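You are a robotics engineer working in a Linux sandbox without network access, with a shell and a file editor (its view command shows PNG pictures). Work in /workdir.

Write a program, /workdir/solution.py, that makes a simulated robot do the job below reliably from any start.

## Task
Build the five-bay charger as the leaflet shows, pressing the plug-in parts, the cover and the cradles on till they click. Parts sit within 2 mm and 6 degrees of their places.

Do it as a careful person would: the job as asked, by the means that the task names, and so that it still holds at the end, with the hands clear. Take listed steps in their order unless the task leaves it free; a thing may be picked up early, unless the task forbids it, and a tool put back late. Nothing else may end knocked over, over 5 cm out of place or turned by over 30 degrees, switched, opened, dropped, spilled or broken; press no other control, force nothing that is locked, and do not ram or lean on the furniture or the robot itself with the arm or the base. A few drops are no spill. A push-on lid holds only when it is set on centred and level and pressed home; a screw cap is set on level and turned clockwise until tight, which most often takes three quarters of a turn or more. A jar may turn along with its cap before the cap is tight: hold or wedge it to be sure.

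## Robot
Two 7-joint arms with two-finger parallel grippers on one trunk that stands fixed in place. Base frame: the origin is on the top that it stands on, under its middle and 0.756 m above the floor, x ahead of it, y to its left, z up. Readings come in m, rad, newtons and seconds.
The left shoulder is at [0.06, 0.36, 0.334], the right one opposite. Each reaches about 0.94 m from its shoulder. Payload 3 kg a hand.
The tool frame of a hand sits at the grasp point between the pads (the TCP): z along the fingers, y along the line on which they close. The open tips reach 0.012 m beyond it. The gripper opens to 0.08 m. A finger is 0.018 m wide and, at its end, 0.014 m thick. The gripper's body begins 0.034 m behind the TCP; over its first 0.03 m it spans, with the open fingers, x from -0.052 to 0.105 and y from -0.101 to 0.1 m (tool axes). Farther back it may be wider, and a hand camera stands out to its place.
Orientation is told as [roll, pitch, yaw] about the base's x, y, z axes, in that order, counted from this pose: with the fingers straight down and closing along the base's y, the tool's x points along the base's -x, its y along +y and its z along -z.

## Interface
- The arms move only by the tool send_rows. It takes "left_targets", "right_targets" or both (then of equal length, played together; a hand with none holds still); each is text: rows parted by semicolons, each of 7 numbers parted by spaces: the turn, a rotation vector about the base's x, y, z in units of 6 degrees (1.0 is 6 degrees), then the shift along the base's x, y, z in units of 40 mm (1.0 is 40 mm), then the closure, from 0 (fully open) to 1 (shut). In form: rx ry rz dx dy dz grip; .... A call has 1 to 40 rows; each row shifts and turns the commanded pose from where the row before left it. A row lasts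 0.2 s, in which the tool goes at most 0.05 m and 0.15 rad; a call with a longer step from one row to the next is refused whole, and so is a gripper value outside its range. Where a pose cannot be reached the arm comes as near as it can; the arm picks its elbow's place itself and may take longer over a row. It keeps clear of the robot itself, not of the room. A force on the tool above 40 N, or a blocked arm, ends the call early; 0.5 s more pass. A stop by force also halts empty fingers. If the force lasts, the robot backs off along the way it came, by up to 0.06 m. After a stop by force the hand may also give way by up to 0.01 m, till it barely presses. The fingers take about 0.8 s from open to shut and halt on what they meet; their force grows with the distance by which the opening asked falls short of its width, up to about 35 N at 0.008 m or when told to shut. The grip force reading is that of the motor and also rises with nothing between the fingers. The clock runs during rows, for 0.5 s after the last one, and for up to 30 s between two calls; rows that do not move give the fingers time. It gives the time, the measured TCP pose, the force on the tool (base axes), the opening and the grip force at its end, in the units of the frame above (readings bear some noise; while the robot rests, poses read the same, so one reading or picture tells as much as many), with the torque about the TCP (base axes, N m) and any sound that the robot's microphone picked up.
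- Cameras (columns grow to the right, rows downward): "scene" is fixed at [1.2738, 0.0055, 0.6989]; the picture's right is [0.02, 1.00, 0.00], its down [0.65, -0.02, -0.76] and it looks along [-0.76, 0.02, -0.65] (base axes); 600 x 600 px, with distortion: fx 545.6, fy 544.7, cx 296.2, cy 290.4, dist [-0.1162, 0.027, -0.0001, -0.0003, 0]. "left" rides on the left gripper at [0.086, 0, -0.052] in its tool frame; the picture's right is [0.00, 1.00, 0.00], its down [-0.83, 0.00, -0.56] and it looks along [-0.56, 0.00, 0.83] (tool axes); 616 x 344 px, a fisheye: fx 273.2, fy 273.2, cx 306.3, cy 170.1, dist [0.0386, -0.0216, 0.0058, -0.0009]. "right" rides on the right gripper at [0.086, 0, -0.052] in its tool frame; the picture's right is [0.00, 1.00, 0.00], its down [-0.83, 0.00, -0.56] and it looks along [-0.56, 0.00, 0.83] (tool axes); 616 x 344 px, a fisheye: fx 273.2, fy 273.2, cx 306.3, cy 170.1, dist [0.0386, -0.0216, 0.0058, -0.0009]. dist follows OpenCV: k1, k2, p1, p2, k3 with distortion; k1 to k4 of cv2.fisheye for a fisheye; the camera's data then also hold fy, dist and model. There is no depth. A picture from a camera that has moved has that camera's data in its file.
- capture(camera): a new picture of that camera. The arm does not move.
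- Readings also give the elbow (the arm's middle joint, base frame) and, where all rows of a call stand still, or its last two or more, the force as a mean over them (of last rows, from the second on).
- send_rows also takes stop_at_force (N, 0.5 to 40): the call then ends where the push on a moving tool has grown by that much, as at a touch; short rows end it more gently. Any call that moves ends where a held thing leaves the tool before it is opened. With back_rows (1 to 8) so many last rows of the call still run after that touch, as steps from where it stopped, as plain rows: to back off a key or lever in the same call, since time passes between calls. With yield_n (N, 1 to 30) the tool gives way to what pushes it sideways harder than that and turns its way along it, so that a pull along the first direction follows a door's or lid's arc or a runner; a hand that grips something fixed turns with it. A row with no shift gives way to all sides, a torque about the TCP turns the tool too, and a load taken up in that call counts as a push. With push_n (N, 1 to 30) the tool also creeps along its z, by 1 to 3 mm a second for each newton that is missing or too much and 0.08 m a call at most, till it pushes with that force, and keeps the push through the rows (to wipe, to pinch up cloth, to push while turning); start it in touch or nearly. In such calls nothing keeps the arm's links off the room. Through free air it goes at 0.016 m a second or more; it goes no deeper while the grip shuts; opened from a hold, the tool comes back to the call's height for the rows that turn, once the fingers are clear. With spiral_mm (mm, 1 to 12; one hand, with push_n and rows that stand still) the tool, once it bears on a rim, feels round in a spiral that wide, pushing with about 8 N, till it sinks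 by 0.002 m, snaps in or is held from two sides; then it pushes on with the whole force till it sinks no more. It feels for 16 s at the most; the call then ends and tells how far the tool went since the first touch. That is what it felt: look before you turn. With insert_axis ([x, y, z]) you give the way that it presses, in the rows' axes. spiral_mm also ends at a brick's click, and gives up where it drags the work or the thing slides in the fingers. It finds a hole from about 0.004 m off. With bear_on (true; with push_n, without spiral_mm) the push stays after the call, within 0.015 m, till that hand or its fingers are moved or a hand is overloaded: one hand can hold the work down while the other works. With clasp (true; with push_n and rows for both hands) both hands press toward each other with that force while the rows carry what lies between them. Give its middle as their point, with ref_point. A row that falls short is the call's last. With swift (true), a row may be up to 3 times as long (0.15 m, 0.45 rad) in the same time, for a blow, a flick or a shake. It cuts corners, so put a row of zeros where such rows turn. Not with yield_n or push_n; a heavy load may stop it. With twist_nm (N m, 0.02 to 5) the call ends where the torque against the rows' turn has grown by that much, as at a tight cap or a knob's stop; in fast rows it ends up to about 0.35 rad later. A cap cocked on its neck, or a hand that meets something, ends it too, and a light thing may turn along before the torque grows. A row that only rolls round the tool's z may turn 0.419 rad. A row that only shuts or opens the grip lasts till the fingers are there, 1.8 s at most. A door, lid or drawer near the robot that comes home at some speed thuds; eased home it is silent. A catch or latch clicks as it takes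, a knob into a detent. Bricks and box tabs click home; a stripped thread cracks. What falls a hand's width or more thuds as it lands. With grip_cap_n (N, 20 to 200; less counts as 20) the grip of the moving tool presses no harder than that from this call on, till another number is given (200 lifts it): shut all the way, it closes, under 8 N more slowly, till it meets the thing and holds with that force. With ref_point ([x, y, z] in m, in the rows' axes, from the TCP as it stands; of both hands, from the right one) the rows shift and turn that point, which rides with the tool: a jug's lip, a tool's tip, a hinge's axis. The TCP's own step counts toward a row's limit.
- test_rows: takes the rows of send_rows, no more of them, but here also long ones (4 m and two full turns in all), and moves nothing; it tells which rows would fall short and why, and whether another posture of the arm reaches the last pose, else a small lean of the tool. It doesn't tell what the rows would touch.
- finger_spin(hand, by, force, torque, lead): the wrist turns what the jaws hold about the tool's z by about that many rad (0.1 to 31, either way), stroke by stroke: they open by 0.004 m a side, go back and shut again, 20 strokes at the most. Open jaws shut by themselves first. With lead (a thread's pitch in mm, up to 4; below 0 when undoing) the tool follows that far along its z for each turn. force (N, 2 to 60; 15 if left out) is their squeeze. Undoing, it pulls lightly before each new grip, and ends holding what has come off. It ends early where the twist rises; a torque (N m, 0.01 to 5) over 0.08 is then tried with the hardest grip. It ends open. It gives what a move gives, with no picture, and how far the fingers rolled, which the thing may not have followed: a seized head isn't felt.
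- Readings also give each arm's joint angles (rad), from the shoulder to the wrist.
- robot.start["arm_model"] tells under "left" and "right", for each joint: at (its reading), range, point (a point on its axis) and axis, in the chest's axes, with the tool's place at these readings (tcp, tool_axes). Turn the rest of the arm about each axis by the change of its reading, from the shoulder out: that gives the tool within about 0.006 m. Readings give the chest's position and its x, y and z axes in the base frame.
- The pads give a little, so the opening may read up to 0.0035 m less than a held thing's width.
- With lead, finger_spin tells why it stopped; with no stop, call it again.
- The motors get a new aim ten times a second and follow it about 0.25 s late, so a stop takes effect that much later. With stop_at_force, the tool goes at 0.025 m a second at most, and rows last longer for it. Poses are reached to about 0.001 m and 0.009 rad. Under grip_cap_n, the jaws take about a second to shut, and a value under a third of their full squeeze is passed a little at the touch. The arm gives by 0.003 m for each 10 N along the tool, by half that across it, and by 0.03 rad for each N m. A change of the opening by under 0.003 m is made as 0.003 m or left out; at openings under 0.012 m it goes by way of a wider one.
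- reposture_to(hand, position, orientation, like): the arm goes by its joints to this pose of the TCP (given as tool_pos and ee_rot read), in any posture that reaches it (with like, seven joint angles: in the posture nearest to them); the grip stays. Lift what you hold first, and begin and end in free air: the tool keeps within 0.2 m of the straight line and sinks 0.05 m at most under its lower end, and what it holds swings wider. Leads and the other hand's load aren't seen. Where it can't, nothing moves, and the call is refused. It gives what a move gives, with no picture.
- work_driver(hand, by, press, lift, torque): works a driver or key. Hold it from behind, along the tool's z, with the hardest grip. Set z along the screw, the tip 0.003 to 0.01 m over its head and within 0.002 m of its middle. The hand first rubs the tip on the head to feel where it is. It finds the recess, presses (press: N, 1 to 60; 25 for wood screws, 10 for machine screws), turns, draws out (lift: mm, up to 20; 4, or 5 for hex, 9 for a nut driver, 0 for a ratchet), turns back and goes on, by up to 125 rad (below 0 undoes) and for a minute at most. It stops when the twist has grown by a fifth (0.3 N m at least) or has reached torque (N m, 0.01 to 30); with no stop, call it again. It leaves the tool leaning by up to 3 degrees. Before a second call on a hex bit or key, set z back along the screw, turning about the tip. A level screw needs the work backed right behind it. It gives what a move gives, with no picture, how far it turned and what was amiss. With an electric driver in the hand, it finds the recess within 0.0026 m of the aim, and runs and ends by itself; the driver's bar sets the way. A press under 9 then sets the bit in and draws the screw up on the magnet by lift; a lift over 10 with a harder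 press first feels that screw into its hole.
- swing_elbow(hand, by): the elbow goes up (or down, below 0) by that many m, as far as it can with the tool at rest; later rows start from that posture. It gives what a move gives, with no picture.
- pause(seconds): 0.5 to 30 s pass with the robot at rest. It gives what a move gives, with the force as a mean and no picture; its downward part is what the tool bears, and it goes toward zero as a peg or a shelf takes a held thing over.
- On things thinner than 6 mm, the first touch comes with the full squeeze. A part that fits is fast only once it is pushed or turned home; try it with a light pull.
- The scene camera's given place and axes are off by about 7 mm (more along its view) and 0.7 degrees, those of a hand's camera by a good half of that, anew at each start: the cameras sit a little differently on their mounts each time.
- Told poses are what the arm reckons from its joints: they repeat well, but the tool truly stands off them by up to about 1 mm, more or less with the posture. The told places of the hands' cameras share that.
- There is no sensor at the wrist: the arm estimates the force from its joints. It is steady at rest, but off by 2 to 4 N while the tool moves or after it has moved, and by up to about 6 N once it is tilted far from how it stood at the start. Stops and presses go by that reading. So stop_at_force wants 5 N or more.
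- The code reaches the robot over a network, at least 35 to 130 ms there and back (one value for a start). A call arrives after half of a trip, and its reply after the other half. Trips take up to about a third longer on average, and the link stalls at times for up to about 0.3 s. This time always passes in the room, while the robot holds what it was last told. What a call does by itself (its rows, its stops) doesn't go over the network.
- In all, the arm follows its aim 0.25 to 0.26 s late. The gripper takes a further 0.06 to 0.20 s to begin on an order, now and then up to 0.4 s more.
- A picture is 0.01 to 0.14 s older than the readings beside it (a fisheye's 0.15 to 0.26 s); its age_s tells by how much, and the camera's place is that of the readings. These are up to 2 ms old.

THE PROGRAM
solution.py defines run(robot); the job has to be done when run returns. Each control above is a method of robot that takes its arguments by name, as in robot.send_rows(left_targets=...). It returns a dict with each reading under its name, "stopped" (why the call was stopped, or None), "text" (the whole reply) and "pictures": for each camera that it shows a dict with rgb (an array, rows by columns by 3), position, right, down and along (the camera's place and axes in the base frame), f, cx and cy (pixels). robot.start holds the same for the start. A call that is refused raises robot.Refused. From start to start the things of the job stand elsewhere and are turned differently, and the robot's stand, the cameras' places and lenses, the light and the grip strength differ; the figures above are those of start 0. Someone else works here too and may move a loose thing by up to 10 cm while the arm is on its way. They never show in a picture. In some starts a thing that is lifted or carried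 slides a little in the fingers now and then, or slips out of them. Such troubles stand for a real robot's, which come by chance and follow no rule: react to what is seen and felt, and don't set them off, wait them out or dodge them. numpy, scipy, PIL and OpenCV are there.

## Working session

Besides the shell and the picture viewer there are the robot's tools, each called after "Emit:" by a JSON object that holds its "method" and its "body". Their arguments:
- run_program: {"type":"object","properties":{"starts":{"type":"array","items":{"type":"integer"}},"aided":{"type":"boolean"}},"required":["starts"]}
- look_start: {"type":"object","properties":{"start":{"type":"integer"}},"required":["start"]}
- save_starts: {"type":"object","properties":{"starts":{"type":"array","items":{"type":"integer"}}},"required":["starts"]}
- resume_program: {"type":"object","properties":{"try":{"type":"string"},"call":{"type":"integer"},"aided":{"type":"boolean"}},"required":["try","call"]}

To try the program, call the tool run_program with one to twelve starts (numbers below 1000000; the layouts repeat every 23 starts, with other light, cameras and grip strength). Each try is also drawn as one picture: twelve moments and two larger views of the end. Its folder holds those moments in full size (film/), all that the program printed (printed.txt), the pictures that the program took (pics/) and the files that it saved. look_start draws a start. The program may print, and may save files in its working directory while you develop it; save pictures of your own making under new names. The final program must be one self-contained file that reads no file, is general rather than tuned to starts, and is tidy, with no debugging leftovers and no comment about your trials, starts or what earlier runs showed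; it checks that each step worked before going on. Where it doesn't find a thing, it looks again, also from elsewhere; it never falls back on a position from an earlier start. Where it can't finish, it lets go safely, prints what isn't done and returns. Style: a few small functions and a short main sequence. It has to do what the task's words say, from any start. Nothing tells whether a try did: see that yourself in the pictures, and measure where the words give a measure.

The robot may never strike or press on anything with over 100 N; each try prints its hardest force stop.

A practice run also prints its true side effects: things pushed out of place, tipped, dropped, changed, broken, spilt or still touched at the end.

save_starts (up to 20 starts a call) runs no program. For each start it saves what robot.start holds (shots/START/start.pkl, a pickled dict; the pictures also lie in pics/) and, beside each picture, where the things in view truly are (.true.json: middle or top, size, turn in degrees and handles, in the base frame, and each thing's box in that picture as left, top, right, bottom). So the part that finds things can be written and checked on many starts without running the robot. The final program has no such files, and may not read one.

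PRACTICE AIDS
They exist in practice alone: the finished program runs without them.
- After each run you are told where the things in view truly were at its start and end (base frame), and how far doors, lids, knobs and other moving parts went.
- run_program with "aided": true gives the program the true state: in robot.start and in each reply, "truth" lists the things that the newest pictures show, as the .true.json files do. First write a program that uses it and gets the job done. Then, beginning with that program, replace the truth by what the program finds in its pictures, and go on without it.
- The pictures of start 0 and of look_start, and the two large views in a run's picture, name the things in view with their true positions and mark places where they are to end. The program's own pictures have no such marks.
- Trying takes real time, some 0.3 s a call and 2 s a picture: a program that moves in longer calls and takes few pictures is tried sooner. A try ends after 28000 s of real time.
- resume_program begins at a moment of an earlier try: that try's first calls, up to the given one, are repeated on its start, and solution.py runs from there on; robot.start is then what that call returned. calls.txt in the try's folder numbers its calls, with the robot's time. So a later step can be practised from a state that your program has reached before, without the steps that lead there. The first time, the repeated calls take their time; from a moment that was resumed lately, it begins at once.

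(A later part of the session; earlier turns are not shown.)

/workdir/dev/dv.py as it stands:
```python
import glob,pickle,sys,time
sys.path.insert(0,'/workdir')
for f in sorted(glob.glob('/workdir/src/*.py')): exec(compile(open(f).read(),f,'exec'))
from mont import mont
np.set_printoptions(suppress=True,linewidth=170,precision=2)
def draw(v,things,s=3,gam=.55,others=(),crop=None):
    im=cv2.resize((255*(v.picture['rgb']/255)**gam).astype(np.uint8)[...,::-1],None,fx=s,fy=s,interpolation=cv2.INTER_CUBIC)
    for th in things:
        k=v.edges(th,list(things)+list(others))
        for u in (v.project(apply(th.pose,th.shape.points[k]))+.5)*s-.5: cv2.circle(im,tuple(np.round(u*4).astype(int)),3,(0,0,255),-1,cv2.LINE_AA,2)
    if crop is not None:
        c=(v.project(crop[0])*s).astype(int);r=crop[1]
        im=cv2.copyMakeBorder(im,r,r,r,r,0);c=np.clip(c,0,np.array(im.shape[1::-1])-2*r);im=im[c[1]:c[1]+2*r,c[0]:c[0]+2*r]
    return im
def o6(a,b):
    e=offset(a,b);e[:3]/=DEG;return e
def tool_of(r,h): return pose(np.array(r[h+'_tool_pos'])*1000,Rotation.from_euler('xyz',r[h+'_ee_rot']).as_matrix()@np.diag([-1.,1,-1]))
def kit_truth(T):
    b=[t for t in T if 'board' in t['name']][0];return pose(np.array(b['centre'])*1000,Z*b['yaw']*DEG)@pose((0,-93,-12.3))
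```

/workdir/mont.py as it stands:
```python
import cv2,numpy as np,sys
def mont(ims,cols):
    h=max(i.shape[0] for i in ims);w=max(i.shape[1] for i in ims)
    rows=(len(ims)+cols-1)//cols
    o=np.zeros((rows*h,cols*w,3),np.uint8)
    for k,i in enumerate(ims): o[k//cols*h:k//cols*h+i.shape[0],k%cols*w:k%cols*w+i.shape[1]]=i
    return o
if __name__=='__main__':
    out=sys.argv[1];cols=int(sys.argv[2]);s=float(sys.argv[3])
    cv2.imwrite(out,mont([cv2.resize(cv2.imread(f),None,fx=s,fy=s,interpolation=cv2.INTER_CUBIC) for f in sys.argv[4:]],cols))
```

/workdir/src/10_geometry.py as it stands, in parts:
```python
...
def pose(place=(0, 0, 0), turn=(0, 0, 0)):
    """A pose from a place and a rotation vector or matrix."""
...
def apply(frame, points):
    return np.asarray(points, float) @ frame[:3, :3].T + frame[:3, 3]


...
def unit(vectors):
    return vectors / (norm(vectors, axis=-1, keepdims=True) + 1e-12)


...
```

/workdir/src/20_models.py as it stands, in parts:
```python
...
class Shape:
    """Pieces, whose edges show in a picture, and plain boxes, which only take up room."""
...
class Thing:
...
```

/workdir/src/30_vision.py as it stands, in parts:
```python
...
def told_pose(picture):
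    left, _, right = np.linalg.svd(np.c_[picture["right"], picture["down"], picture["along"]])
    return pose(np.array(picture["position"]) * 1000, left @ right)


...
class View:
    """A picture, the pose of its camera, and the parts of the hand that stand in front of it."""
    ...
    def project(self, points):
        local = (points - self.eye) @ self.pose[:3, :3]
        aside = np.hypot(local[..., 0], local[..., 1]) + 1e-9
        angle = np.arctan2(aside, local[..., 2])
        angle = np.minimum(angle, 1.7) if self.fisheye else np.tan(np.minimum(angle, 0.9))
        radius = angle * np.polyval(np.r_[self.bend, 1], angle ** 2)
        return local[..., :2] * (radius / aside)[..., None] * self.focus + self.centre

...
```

View /workdir/v/a.png

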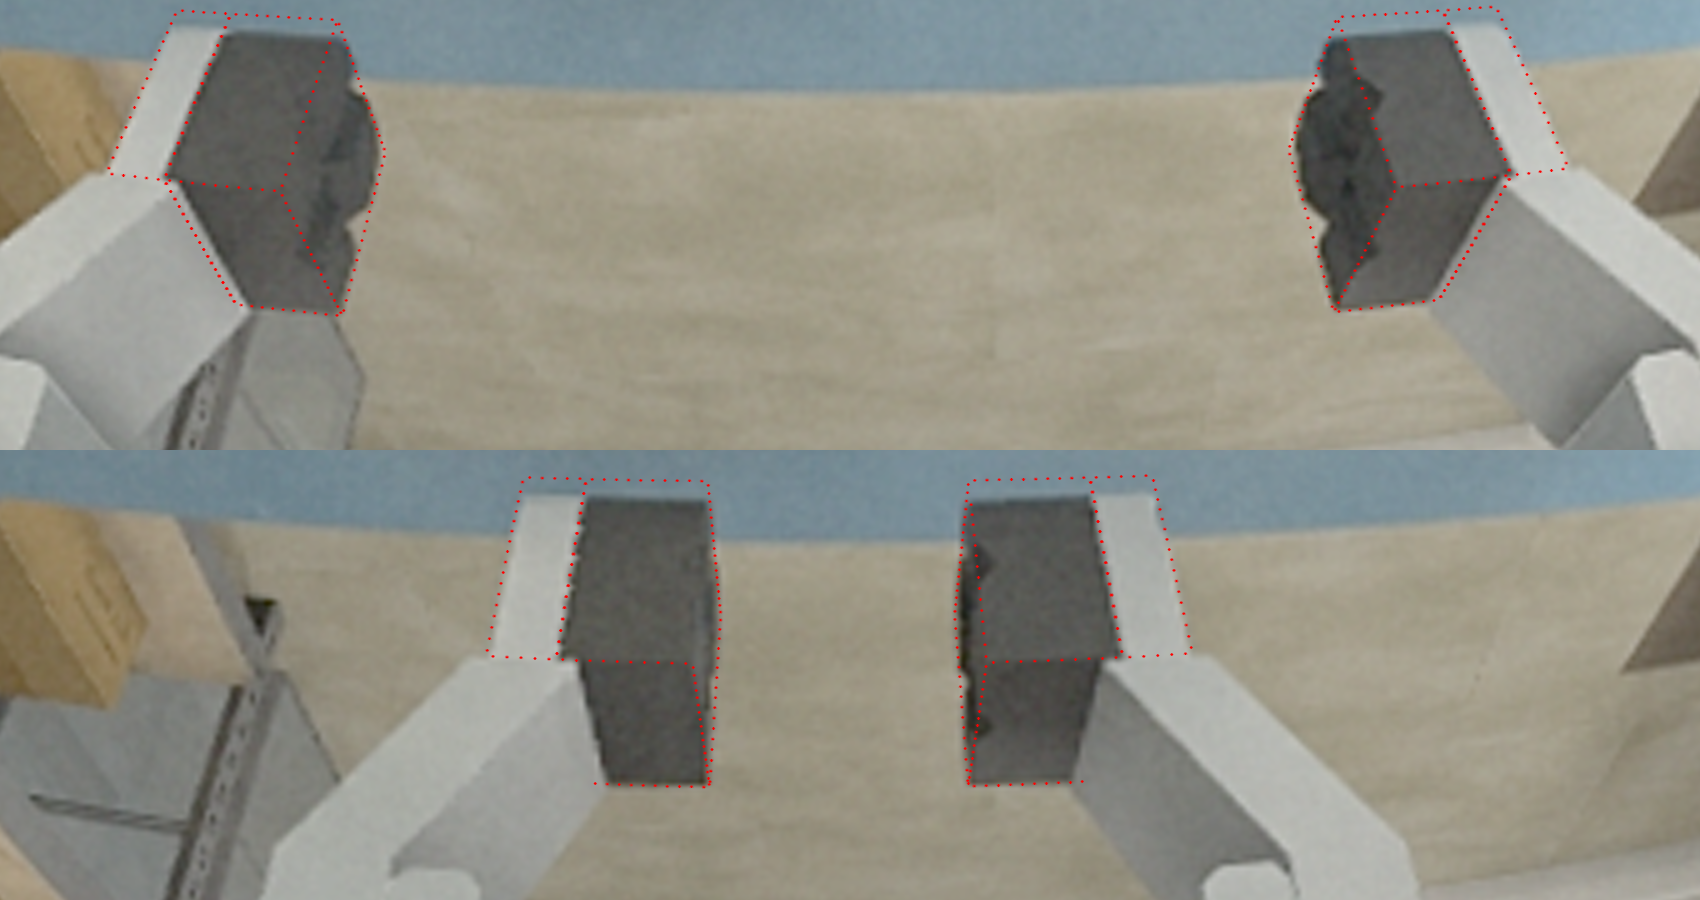

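```bash
cd /workdir
cat > dev/a3.py <<'E'
exec(open('/workdir/dev/dv.py').read())
from scipy.optimize import least_squares
out=pickle.load(open('/workdir/dev/a1.pkl','rb'));x=out['006_start34',0]
L=pickle.load(open(f'/workdir/runs/006_start34/log.pkl','rb'));V=[]
for i in (87,91,95,99):
    p=L[i][2]['pictures']['left'];V.append(View(p,inv(tool_of(L[i-1][2],'right'))@told_pose(p)@pose(x[3:6],x[:3]/1000)))
def tri(obs):
    px=lambda j,u,v:np.array([(u-720*(j%2))/2+130-.25,(v-580*(j//2))/2+10-.25])
    r=least_squares(lambda P:np.ravel([V[j].project(P)-px(j,u,v) for j,u,v in obs]),np.zeros(3));return r.x.round(1),r.fun.round(1)
print('box outer corners',tri([(1,1032,483),(2,425,1057)]),tri([(1,1115,483),(2,465,1016)]),tri([(1,1032,483),(3,1021,1040)]),tri([(1,1115,483),(3,1129,1041)]))
print('box back',tri([(1,1034,535),(3,1021,1154)]))
def onplane(j,u,v,y):
    r=least_squares(lambda P:V[j].project(np.array([P[0],y,P[1]]))-[(u-720*(j%2))/2+129.75,(v-580*(j//2))/2+9.75],np.zeros(2));return r.x.round(1)
print(V[0].eye)
for y in (-13,13):print(y,[onplane(0,*p,y) for p in ((157,383),(196,398),(143,414),(185,432),(129,441),(170,458),(425,369),(470,369),(476,421),(425,421))])
print('cam',tri([(1,1051,271),(2,228,871)]),tri([(1,1092,271),(2,228,871)]),tri([(1,1051,271),(2,203,893)]),tri([(1,1092,271),(0,157,383)]),tri([(1,1051,271),(0,143,414)]))
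HB=Shape('h',[box(15,15,-85,-50,-37),box(13,100,-50,-34),box(25,102,-95,-50)],step=3)
CB=Shape('c',[box(12.5,12.5,-24,0)],step=2)
N=pose((86,0,-52),np.array([[0,1,0],unit(np.array([-.8275,0,-.5615])),unit(np.array([-.5615,0,.8275]))]).T)
cv2.imwrite('/workdir/v/a.png',mont([draw(v,[Thing(HB,np.eye(4)),Thing(CB,N)],3)[330:900,500:1350] for v in V],2))
# leaflet
S=pickle.load(open('/workdir/runs/004_start9/shots.pkl','rb'));K=kit_truth(S[1][2]['truth'])
W=[View(r['pictures'][c],inv(K)@told_pose(r['pictures'][c])) for t,c,r in S]
a=lambda u,v:(615-(u-1)/3,343-(v-1)/3)
f=lambda u,v:(615-(190+(u%700)*720/700/3),343-(20+(v%875)*720/700/3))
obs=[(0,a(403,140),(-1,1)),(0,a(440,862),(-1,0)),(0,a(1422,843),(1,0)),(11,f(150,803),(-1,0)),(7,f(1294,1641),(1,0)),(1,(546,155),(1,1)),(1,(339,101),(-1,1)),(1,(476,337),(1,0)),(1,(283,245),(-1,0))]
def res(p):
    F=pose((p[0],p[1],-9),Z*p[2])@pose(turn=-X*p[3]);return np.ravel([(W[j].project(apply(F,(c[0]*p[4]/2,0,c[1]*p[5])))-u-(p[6:8] if j==1 else 0)) for j,u,c in obs])
r=least_squares(res,[0,250,0,.4,420,297,0,0]);print(r.x,r.x[2:4]/DEG,r.fun)
E
python3 dev/a3.py
```

```text
box outer corners (array([-52. ,  15.1, -41. ]), array([-0.6,  1.7, -0.7, -1.7])) (array([-48.6, -15.8, -47.3]), array([-0.6,  2. , -0.8, -2.2])) (array([-47.5,  15.5, -45.8]), array([-0.5,  0. ,  0.4,  0. ])) (array([-47.5, -16.4, -46.1]), array([ 0.1,  0. , -0.1,  0. ]))
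box back (array([-51.1,  16.2, -81.7]), array([ 0.1, -0. , -0.1, -0. ]))
[  1.21 161.13 131.86]
-13 [array([ 95.7, -52.9]), array([ 77.9, -63.1]), array([109.8, -76.6]), array([ 89.8, -90.3]), array([ 125.3, -100.6]), array([ 104.5, -114.7]), array([-31.4, -42.7]), array([-52.3, -43. ]), array([-61. , -80.6]), array([-34.7, -79.7])]
13 [array([ 81.6, -25.3]), array([ 66.5, -34. ]), array([ 93.6, -45.5]), array([ 76.6, -57.1]), array([106.8, -65.8]), array([ 89.1, -77.9]), array([-26.5, -16.6]), array([-44.3, -16.9]), array([-51.7, -48.8]), array([-29.4, -48.1])]
cam (array([ 75.5,   9.3, -31.1]), array([ 0.8, -3.4,  0.8,  3.2])) (array([117.3, -13.8, -63.5]), array([ 0.2, -1.1,  0.3,  1. ])) (array([104.5,  11.5, -56.3]), array([-0. ,  0.2, -0. , -0.2])) (array([ 95.3, -11.9, -50.8]), array([-0.5,  0.8, -0.4, -0.7])) (array([ 95. ,  10.7, -48.7]), array([ 0.2, -0.4,  0.2,  0.3]))
[-29.07 247.32   0.02   0.51 426.48 302.33   5.61   2.25] [ 1.07 29.34] [ 1.18 -2.36 -0.44 -0.39  2.27  0.31 -1.5   0.52  1.   -0.2   5.04  2.34 -1.91 -4.7  -2.51  2.29 -0.61  0.08]
```

View /workdir/v/a.png

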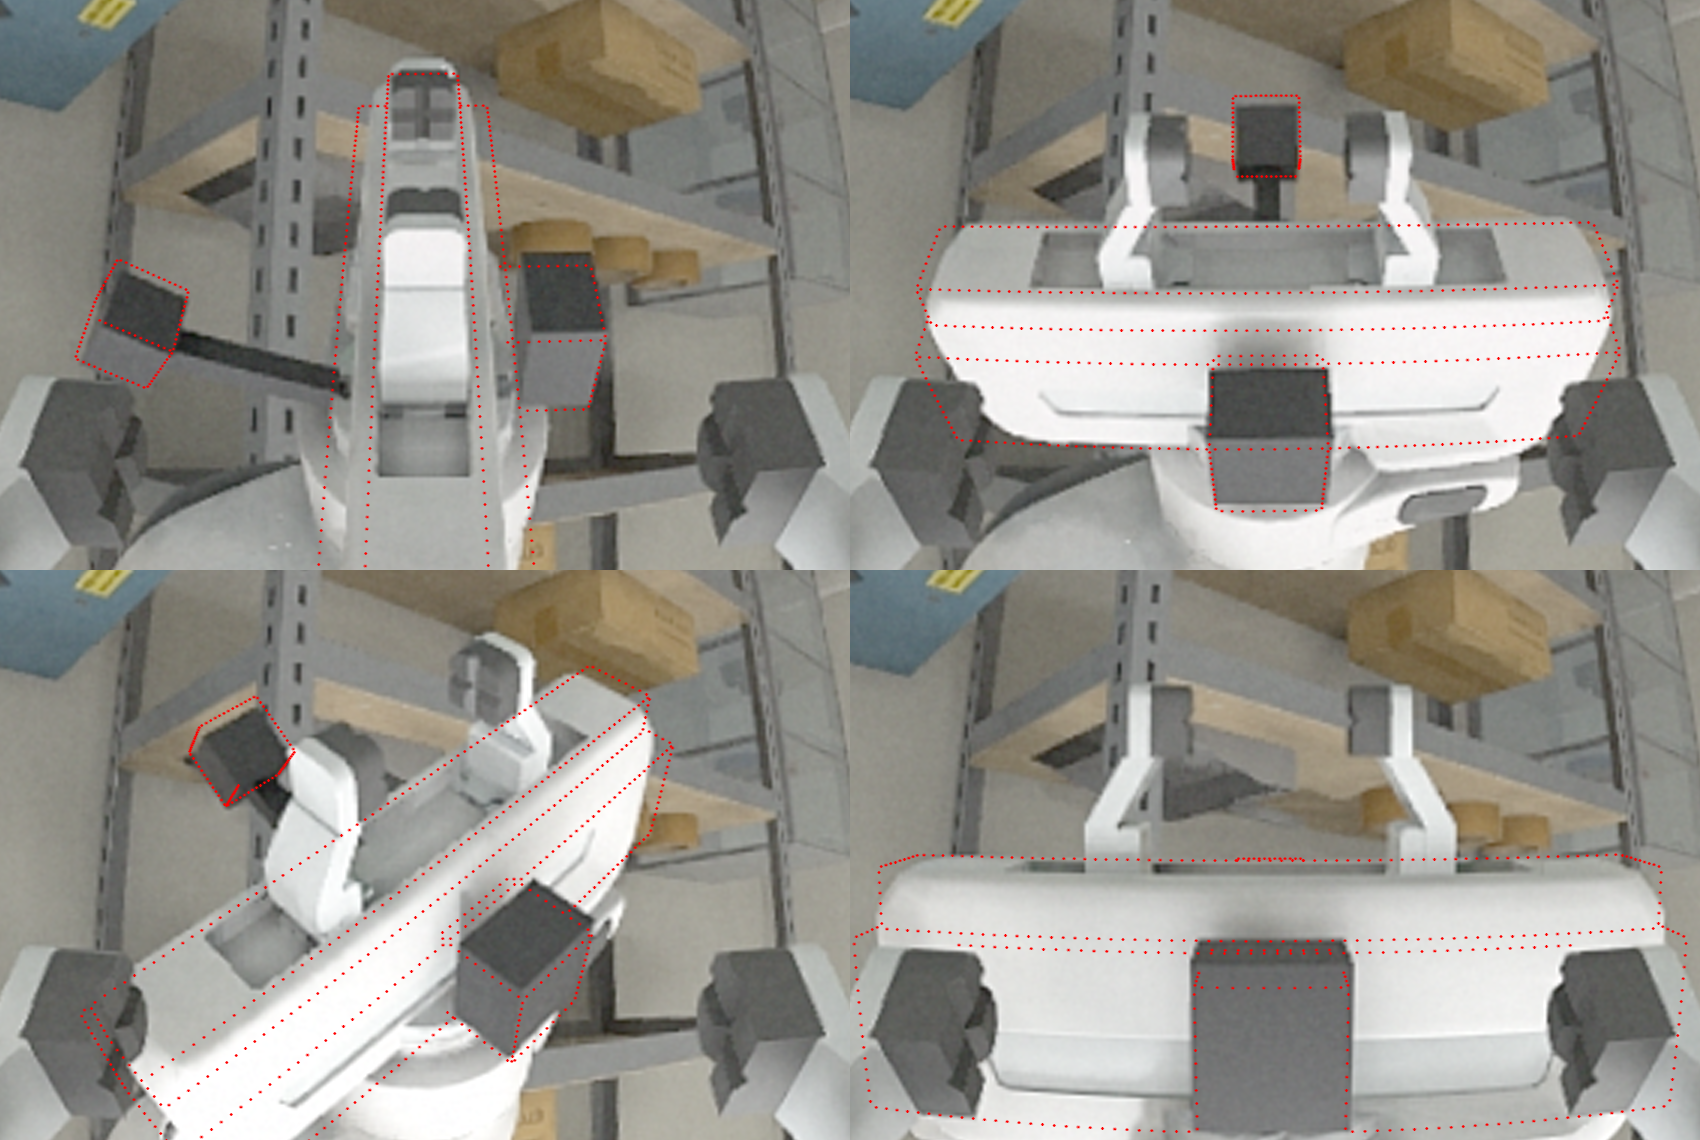

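```bash
cd /workdir && ls && wc -l src/* dev/*.py
```

```text
camlib.py
dev
mont.py
pics
runs
shots
solution.py
src
start0
tab.py
v
  110 src/10_geometry.py
   57 src/20_models.py
  130 src/30_vision.py
   28 dev/a1.py
   28 dev/a2.py
   29 dev/a3.py
   62 dev/ba.py
   46 dev/core0.py
   19 dev/dv.py
   19 dev/e1.py
   37 dev/e2.py
   31 dev/e3.py
   37 dev/ex_base.py
   32 dev/m2.py
   18 dev/ortho.py
   14 dev/rec.py
   35 dev/sfm.py
   32 dev/shapes0.py
  764 total
```

```bash
cd /workdir && cat src/10_geometry.py src/20_models.py src/30_vision.py
```

```text
"""Build the five-bay charger.

Lengths are in mm, angles in rad, and poses are 4 x 4 matrices. Every thing is a union of
boxes, which serves both to find it in the pictures and to keep the hands clear of it.
"""
import itertools

import cv2
import numpy as np
from scipy.spatial.transform import Rotation

X, Y, Z = np.eye(3)
DEG = np.pi / 180
inv, norm = np.linalg.inv, np.linalg.norm


# ---------------------------------------------------------------- geometry

def pose(place=(0, 0, 0), turn=(0, 0, 0)):
    """A pose from a place and a rotation vector or matrix."""
    out = np.eye(4)
    turn = np.asarray(turn, float)
    out[:3, :3] = turn if turn.ndim == 2 else cv2.Rodrigues(turn)[0]
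    out[:3, 3] = place
    return out


def apply(frame, points):
    return np.asarray(points, float) @ frame[:3, :3].T + frame[:3, 3]


def nudged(frame, step):
    """The pose turned about its own origin by step[:3] and shifted by step[3:]."""
    return pose(frame[:3, 3] + step[3:], pose(turn=step[:3])[:3, :3] @ frame[:3, :3])


def offset(start, end):
    """The step that nudges one pose into another."""
    turn = Rotation.from_matrix(end[:3, :3] @ start[:3, :3].T).as_rotvec()
    return np.r_[turn, end[:3, 3] - start[:3, 3]]


def raised(frame, height):
    return pose(Z * height) @ frame


def unit(vectors):
    return vectors / (norm(vectors, axis=-1, keepdims=True) + 1e-12)


def box(half_x, half_y, bottom, top, x=0, y=0):
    return [[(x - half_x, x + half_x), (y - half_y, y + half_y), (bottom, top)]]


def ring(half_x, half_y, wall, bottom, top, x=0, y=0):
    """Four walls round an opening of the given half size."""
    return [part for side in (-1, 1) for part in
            box(wall / 2, half_y + wall, bottom, top, x + side * (half_x + wall / 2), y)
            + box(half_x + wall, wall / 2, bottom, top, x, y + side * (half_y + wall / 2))]


def distance(boxes, points):
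    """Signed distance from each point to the nearest box."""
    points = points[..., None, :]
    beyond = np.maximum(boxes[:, :, 0] - points, points - boxes[:, :, 1])
    return (norm(np.maximum(beyond, 0), axis=-1) + np.minimum(beyond.max(-1), 0)).min(-1)


def blocked(boxes, eye, points):
    """Whether a box lies between the eye and each point."""
    sight = points - eye
    length = norm(sight, axis=1, keepdims=True)
    pace = (length / np.where(abs(sight) < 1e-9, 1e-9, sight)).astype(np.float32)
    enter, leave = 0, (length - 0.3).astype(np.float32)
    for axis in range(3):
        low, high = ((boxes[:, axis] + (0.03, -0.03) - eye[axis]).T.astype(np.float32))[:, None] * pace[:, axis, None]
        enter, leave = np.maximum(enter, np.minimum(low, high)), np.minimum(leave, np.maximum(low, high))
    return (enter < leave).any(1)


def edges_of(boxes, step):
    """Points on the outer edges of a union of boxes, each with the spans of its two faces."""
    found = []
    for limits, axis in itertools.product(boxes, range(3)):
        count = int(np.ceil(np.ptp(limits[axis]) / step))
        spans = list(limits)
        spans[axis] = limits[axis, 0] + (np.arange(count) + 0.5) / count * np.ptp(limits[axis])
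        found += [(*point, axis) for point in itertools.product(*spans)]
    found = np.unique(np.round(found, 3), axis=0)
    points, ways = found[:, :3], np.eye(3)[found[:, 3].astype(int)]
    quarters = np.array([np.stack([a * np.roll(ways, 1, 1), b * np.roll(ways, 2, 1)], 1)
                         for a in (-1, 1) for b in (-1, 1)])
    probes = points + 0.02 * quarters.sum(2) + 0.011 * ways
    solid = distance(boxes, probes) < 0
    outer = np.flatnonzero(solid.sum(0) == 1)
    quarter = solid.argmax(0)[outer]
    faces, inside = quarters[quarter, outer], probes[quarter, outer]
    goes_on = [distance(boxes, inside[:, None] + faces * reach) < 0 for reach in np.arange(0.25, 10, 0.5)]
    return points[outer], faces * np.cumprod(goes_on, 0).sum(0)[..., None] / 2


def skin_of(boxes, step):
    """Points spread over the faces of boxes."""
    points = []
    for limits in boxes:
        axes = [np.linspace(*span, int(np.ceil(np.ptp(span) / step)) + 1) for span in limits]
        grid = np.stack(np.meshgrid(*axes), -1).reshape(-1, 3)
        points.append(grid[distance(limits[None], grid) > -1e-6])
    return np.concatenate(points)


# ---------------------------------------------------------------- the kit

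class Shape:
    """Pieces, whose edges show in a picture, and plain boxes, which only take up room."""

    def __init__(self, name, pieces, plain=(), step=1.0, corners=None):
        self.name = name
        self.boxes = np.array(sum(pieces, []) + list(plain), float)
        self.points, self.faces = map(np.concatenate, zip(*(edges_of(np.array(p, float), step) for p in pieces)))
        if corners:
            inset = corners - abs(self.points[:, :2])
            sharp = ~((inset > -0.2) & (inset < 5)).all(1)
            self.points, self.faces = self.points[sharp], self.faces[sharp]
        self.low, self.high = self.boxes[:, :, 0].min(0), self.boxes[:, :, 1].max(0)
        self.middle, self.radius = (self.low + self.high) / 2, norm(self.high - self.low) / 2


class Thing:
    def __init__(self, shape, frame):
        self.shape, self.pose = shape, frame

    @property
    def middle(self):
        return apply(self.pose, self.shape.middle)


SIDES = (-1, 1)
BAYS = (-92, -46, 0, 46, 92)
NESTS = list(itertools.product((180, 238, 300), (-15, 45)))

# The kit's frame: origin on the mat under the middle of the base, x towards the inlet's notch.
FIXTURE = Shape("base", [
    box(1.25, 29, 0, 20, -123.75) + box(125, 29, 0, 2.5) + box(5.5, 8, 0, 5, 119.5)
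    + [b for s in SIDES for b in box(125, 1.25, 0, 20, 0, s * 27.75) + box(1.25, 10.5, 0, 20, 123.75, s * 18.5)],
    [b for s in SIDES for t in SIDES
     for b in box(10.8, 3.7, 0, 7.7, s * 122.85, t * 33.9) + box(3.7, 10.8, 0, 7.7, s * 129.95, t * 26.8)],
    [b for x, y in NESTS for b in ring(6, 4, 4, 0, 8, x, y)]],
    [b for s in SIDES for b in ring(35.4, 8.4, 1.5, 0, 5.5, s * 50) + box(3.5, 3.5, 0, 13, s * 103, 14)
     + box(3.5, 3.5, 0, 13, s * 103, -14) + box(1.8, 1.8, 0, 19, s * 103, -14)], 3, (125, 29))
MAT = Shape("mat", [box(349.3, 149, -9, 0, 0, 75)], step=10)
INLET = Shape("power inlet", [box(4.08, 11, 0, 14.5, -2.92) + box(1.25, 11, 0, 14.5, 5.75) + box(7, 7.7, 0, 14.5)])
BAR = Shape("ballast bar", [box(35, 8, 0, 10)], step=2)
BOARD = Shape("circuit board", [box(109, 20, 0, 1.6), box(7.3, 5.3, 1.6, 8.6, -23, -11)
                                + [b for x in BAYS for b in box(7.3, 5.3, 1.6, 8.6, x, 6)]], step=2.5)
MODULE = Shape("controller module", [box(10.8, 6.8, 0, 8), box(5, 3, -5.2, 0)], box(4, 2, -6, 0))
BLOCK = Shape("contact block", [box(6.85, 5.8, 0.1, 9.9), box(5, 2.9, -5.1, 0.1),
                                box(0.7, 0.7, 9.9, 18.3, -3.25) + box(0.7, 0.7, 9.9, 18.3, 3.25)], box(4, 2, -6, 0))
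COVER = Shape("cover", [ring(122.5, 26.5, 2.5, 0, 15) + [b for x in BAYS for b in ring(14, 18, 10, 12.5, 15, x)]
                        + [b for s in SIDES for b in box(5, 28, 12.5, 15, s * 119)]],
              [b for s in SIDES for b in box(120, 0.7, -5, 0, 0, s * 25.5)], 3, (125, 29))
CRADLE = Shape("cradle", [ring(16.5, 21.5, 2.5, 0, 12.5) + box(19, 24, 0, 2) + box(16, 1.25, 0, 23, 0, 22.75)],
               box(13.7, 17.7, -6, 0), 2, (19, 24))
FINGER = Shape("finger", [box(8.75, 4.75, -6, 11, 0, 4.75), box(8.75, 2.5, -6, 11, 0, 12)],
               box(9.5, 6, -15, -6.5, 0, 15) + box(10.5, 7, -36, -15, 0, 20))
PALM = Shape("palm", [box(18, 101, -64, -34)], step=50)


# ---------------------------------------------------------------- fitting shapes to pictures

def told_pose(picture):
    left, _, right = np.linalg.svd(np.c_[picture["right"], picture["down"], picture["along"]])
    return pose(np.array(picture["position"]) * 1000, left @ right)


def gripper(tool, opening):
    return [Thing(FINGER, tool @ pose(turn=Z * turn) @ pose(Y * opening / 2)) for turn in (0, np.pi)] \
        + [Thing(PALM, tool)]


class View:
    """A picture, the pose of its camera, and the parts of the hand that stand in front of it."""

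    def __init__(self, picture, frame, own=()):
        self.picture, self.pose, self.own = picture, frame, list(own)
        self.image = cv2.GaussianBlur(picture["rgb"].astype(np.float32), (0, 0), 0.6)
        self.focus = np.array([picture["f"], picture["fy"]])
        self.centre = np.array([picture["cx"], picture["cy"]])
        self.fisheye = picture["model"] == "fisheye"
        self.bend = np.array(picture["dist"])[[3, 2, 1, 0] if self.fisheye else [4, 1, 0]]

    @property
    def eye(self):
        return self.pose[:3, 3]

    def project(self, points):
        local = (points - self.eye) @ self.pose[:3, :3]
        aside = np.hypot(local[..., 0], local[..., 1]) + 1e-9
        angle = np.arctan2(aside, local[..., 2])
        angle = np.minimum(angle, 1.7) if self.fisheye else np.tan(np.minimum(angle, 0.9))
        radius = angle * np.polyval(np.r_[self.bend, 1], angle ** 2)
        return local[..., :2] * (radius / aside)[..., None] * self.focus + self.centre

    def slope(self, points):
        """The pixels of points, and how they move per mm."""
        pixels = self.project(points)
        return pixels, np.stack([self.project(points + axis * 0.01) - pixels for axis in (X, Y, Z)], -1) * 100

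    def sees(self, points, things):
        """Whether each point lies in the picture, hidden by none of the things."""
        pixels = self.project(points)
        seen = (pixels > 6).all(1) & (pixels < np.array(self.image.shape[1::-1]) - 7).all(1)
        if self.fisheye:
            seen &= norm(pixels - self.centre, axis=1) < 280
        for thing in [Thing(t.shape, self.pose @ t.pose) for t in self.own] + list(things):
            near = np.flatnonzero(seen)
            near = near[norm(np.cross(unit(points[near] - self.eye), thing.middle - self.eye), axis=1)
                        < thing.shape.radius]
            if len(near):
                back = inv(thing.pose)
                seen[near] = ~blocked(thing.shape.boxes, apply(back, self.eye), apply(back, points[near]))
        return seen

    def edges(self, thing, others=()):
        """The thing's edge points that show here, bar those that a thin face crowds against another edge."""
        points, faces = apply(thing.pose, thing.shape.points), thing.shape.faces @ thing.pose[:3, :3].T
        slope = self.slope(points)[1]
        along = np.einsum("nij,nj->ni", slope, unit(np.cross(faces[:, 0], faces[:, 1])))
        width = abs(np.einsum("ni,nij,nfj->nf", unit(along)[:, ::-1] * (1, -1), slope, faces))
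        facing = (np.einsum("nfj,nj->nf", faces, points - self.eye) > 0).sum(1)
        clear = (facing == 1) | ((facing == 2) & (width.min(1) > 3.5))
        chosen = np.flatnonzero(clear & (norm(along, axis=1) > 0.2 * norm(slope, axis=(1, 2))))
        return chosen[self.sees(points[chosen], [thing] + [t for t in others if t is not thing])]

    def match(self, thing, chosen, reach):
        """For edge points: how their pixel moves with the pose, how far off the picture's edge is, its strength."""
        points, faces = apply(thing.pose, thing.shape.points[chosen]), thing.shape.faces[chosen]
        pixels, slope = self.slope(points)
        along = unit(np.einsum("nij,nj->ni", slope, np.cross(faces[:, 0], faces[:, 1]) @ thing.pose[:3, :3].T))
        across = along[:, ::-1] * (1, -1)
        steps = np.arange(-np.ceil(reach) - 1.5, np.ceil(reach) + 1.6, 0.5)
        line = pixels[:, None] + across[:, None] * steps[:, None]
        profile = sum(sample(self.image, line + along[:, None] * shift) for shift in (-1.5, 0, 1.5)) / 3
        rise = norm(profile[:, 2:] - profile[:, :-2], axis=2)
        before, here, after = rise[:, :-2], rise[:, 1:-1], rise[:, 2:]
        merit = np.where((here >= before) & (here > after), np.sqrt(here) * np.exp(-(steps[2:-2] / reach) ** 2), 0)
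        best = np.arange(len(points)), merit.argmax(1)
        before, here, after, found = before[best], here[best], after[best], merit[best] > 0
        miss = steps[2:-2][best[1]] + found * 0.25 * (after - before) / np.maximum(2 * here - before - after, 1e-6)
        pull = np.einsum("ni,nij->nj", across, slope)
        return points, pull, miss, found * here ** 2 / (here ** 2 + 36)


def sample(image, pixels):
    return cv2.remap(image, pixels.astype(np.float32), None, cv2.INTER_CUBIC, borderMode=cv2.BORDER_REPLICATE)


def spread(turn, shift, axes=np.eye(3)):
    """The weight of a guessed pose that may be off by so many degrees and mm about and along the axes."""
    both = np.kron(np.eye(2), axes[:3, :3])
    return both @ np.diag(1 / np.r_[np.ones(3) * turn * DEG, np.ones(3) * shift] ** 2) @ both.T


def fit(sightings, frame, prior, others=(), reaches=(6, 4, 3, 2, 2, 1.5, 1.5)):
    """Move a frame, and the things that ride on it, till their edges lie on those in the views.

    sightings are pairs of a view and a thing. Returns the frame and the weight of the evidence.
    """
    now, weight = frame, np.zeros((6, 6))
    for turn, reach in enumerate(reaches):
        moved = [Thing(thing.shape, now @ inv(frame) @ thing.pose) for _, thing in sightings]
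        if turn % 3 == 0:
            still = [t for t in others if not any(t is thing for _, thing in sightings)]
            shown = [view.edges(thing, still + [t for (v, _), t in zip(sightings, moved) if v is view])
                     for (view, _), thing in zip(sightings, moved)]
        weight, drive = np.zeros((6, 6)), prior @ offset(now, frame)
        for (view, _), thing, chosen in zip(sightings, moved, shown):
            if len(chosen):
                points, pull, miss, strength = view.match(thing, chosen, reach)
                rows = np.c_[np.cross(points - now[:3, 3], pull), pull]
                trust = strength / (1 + (3 * miss / reach) ** 2) * (1.5 / reach) ** 2
                weight += rows.T @ (rows * trust[:, None])
                drive += rows.T @ (trust * miss)
        now = nudged(now, np.linalg.solve(weight + prior, drive))
    return now, weight


def agreement(thing, views, others=()):
    """The share of the thing's edges that the views show where they should be, and how many were checked."""
    marks = []
    for view in views:
        chosen = view.edges(thing, others)
        if len(chosen):
            _, _, miss, strength = view.match(thing, chosen, 2)
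            marks += list(np.sqrt(strength) * np.exp(-(miss / 0.9) ** 2))
    return sum(marks) / (len(marks) + 5), len(marks)
```

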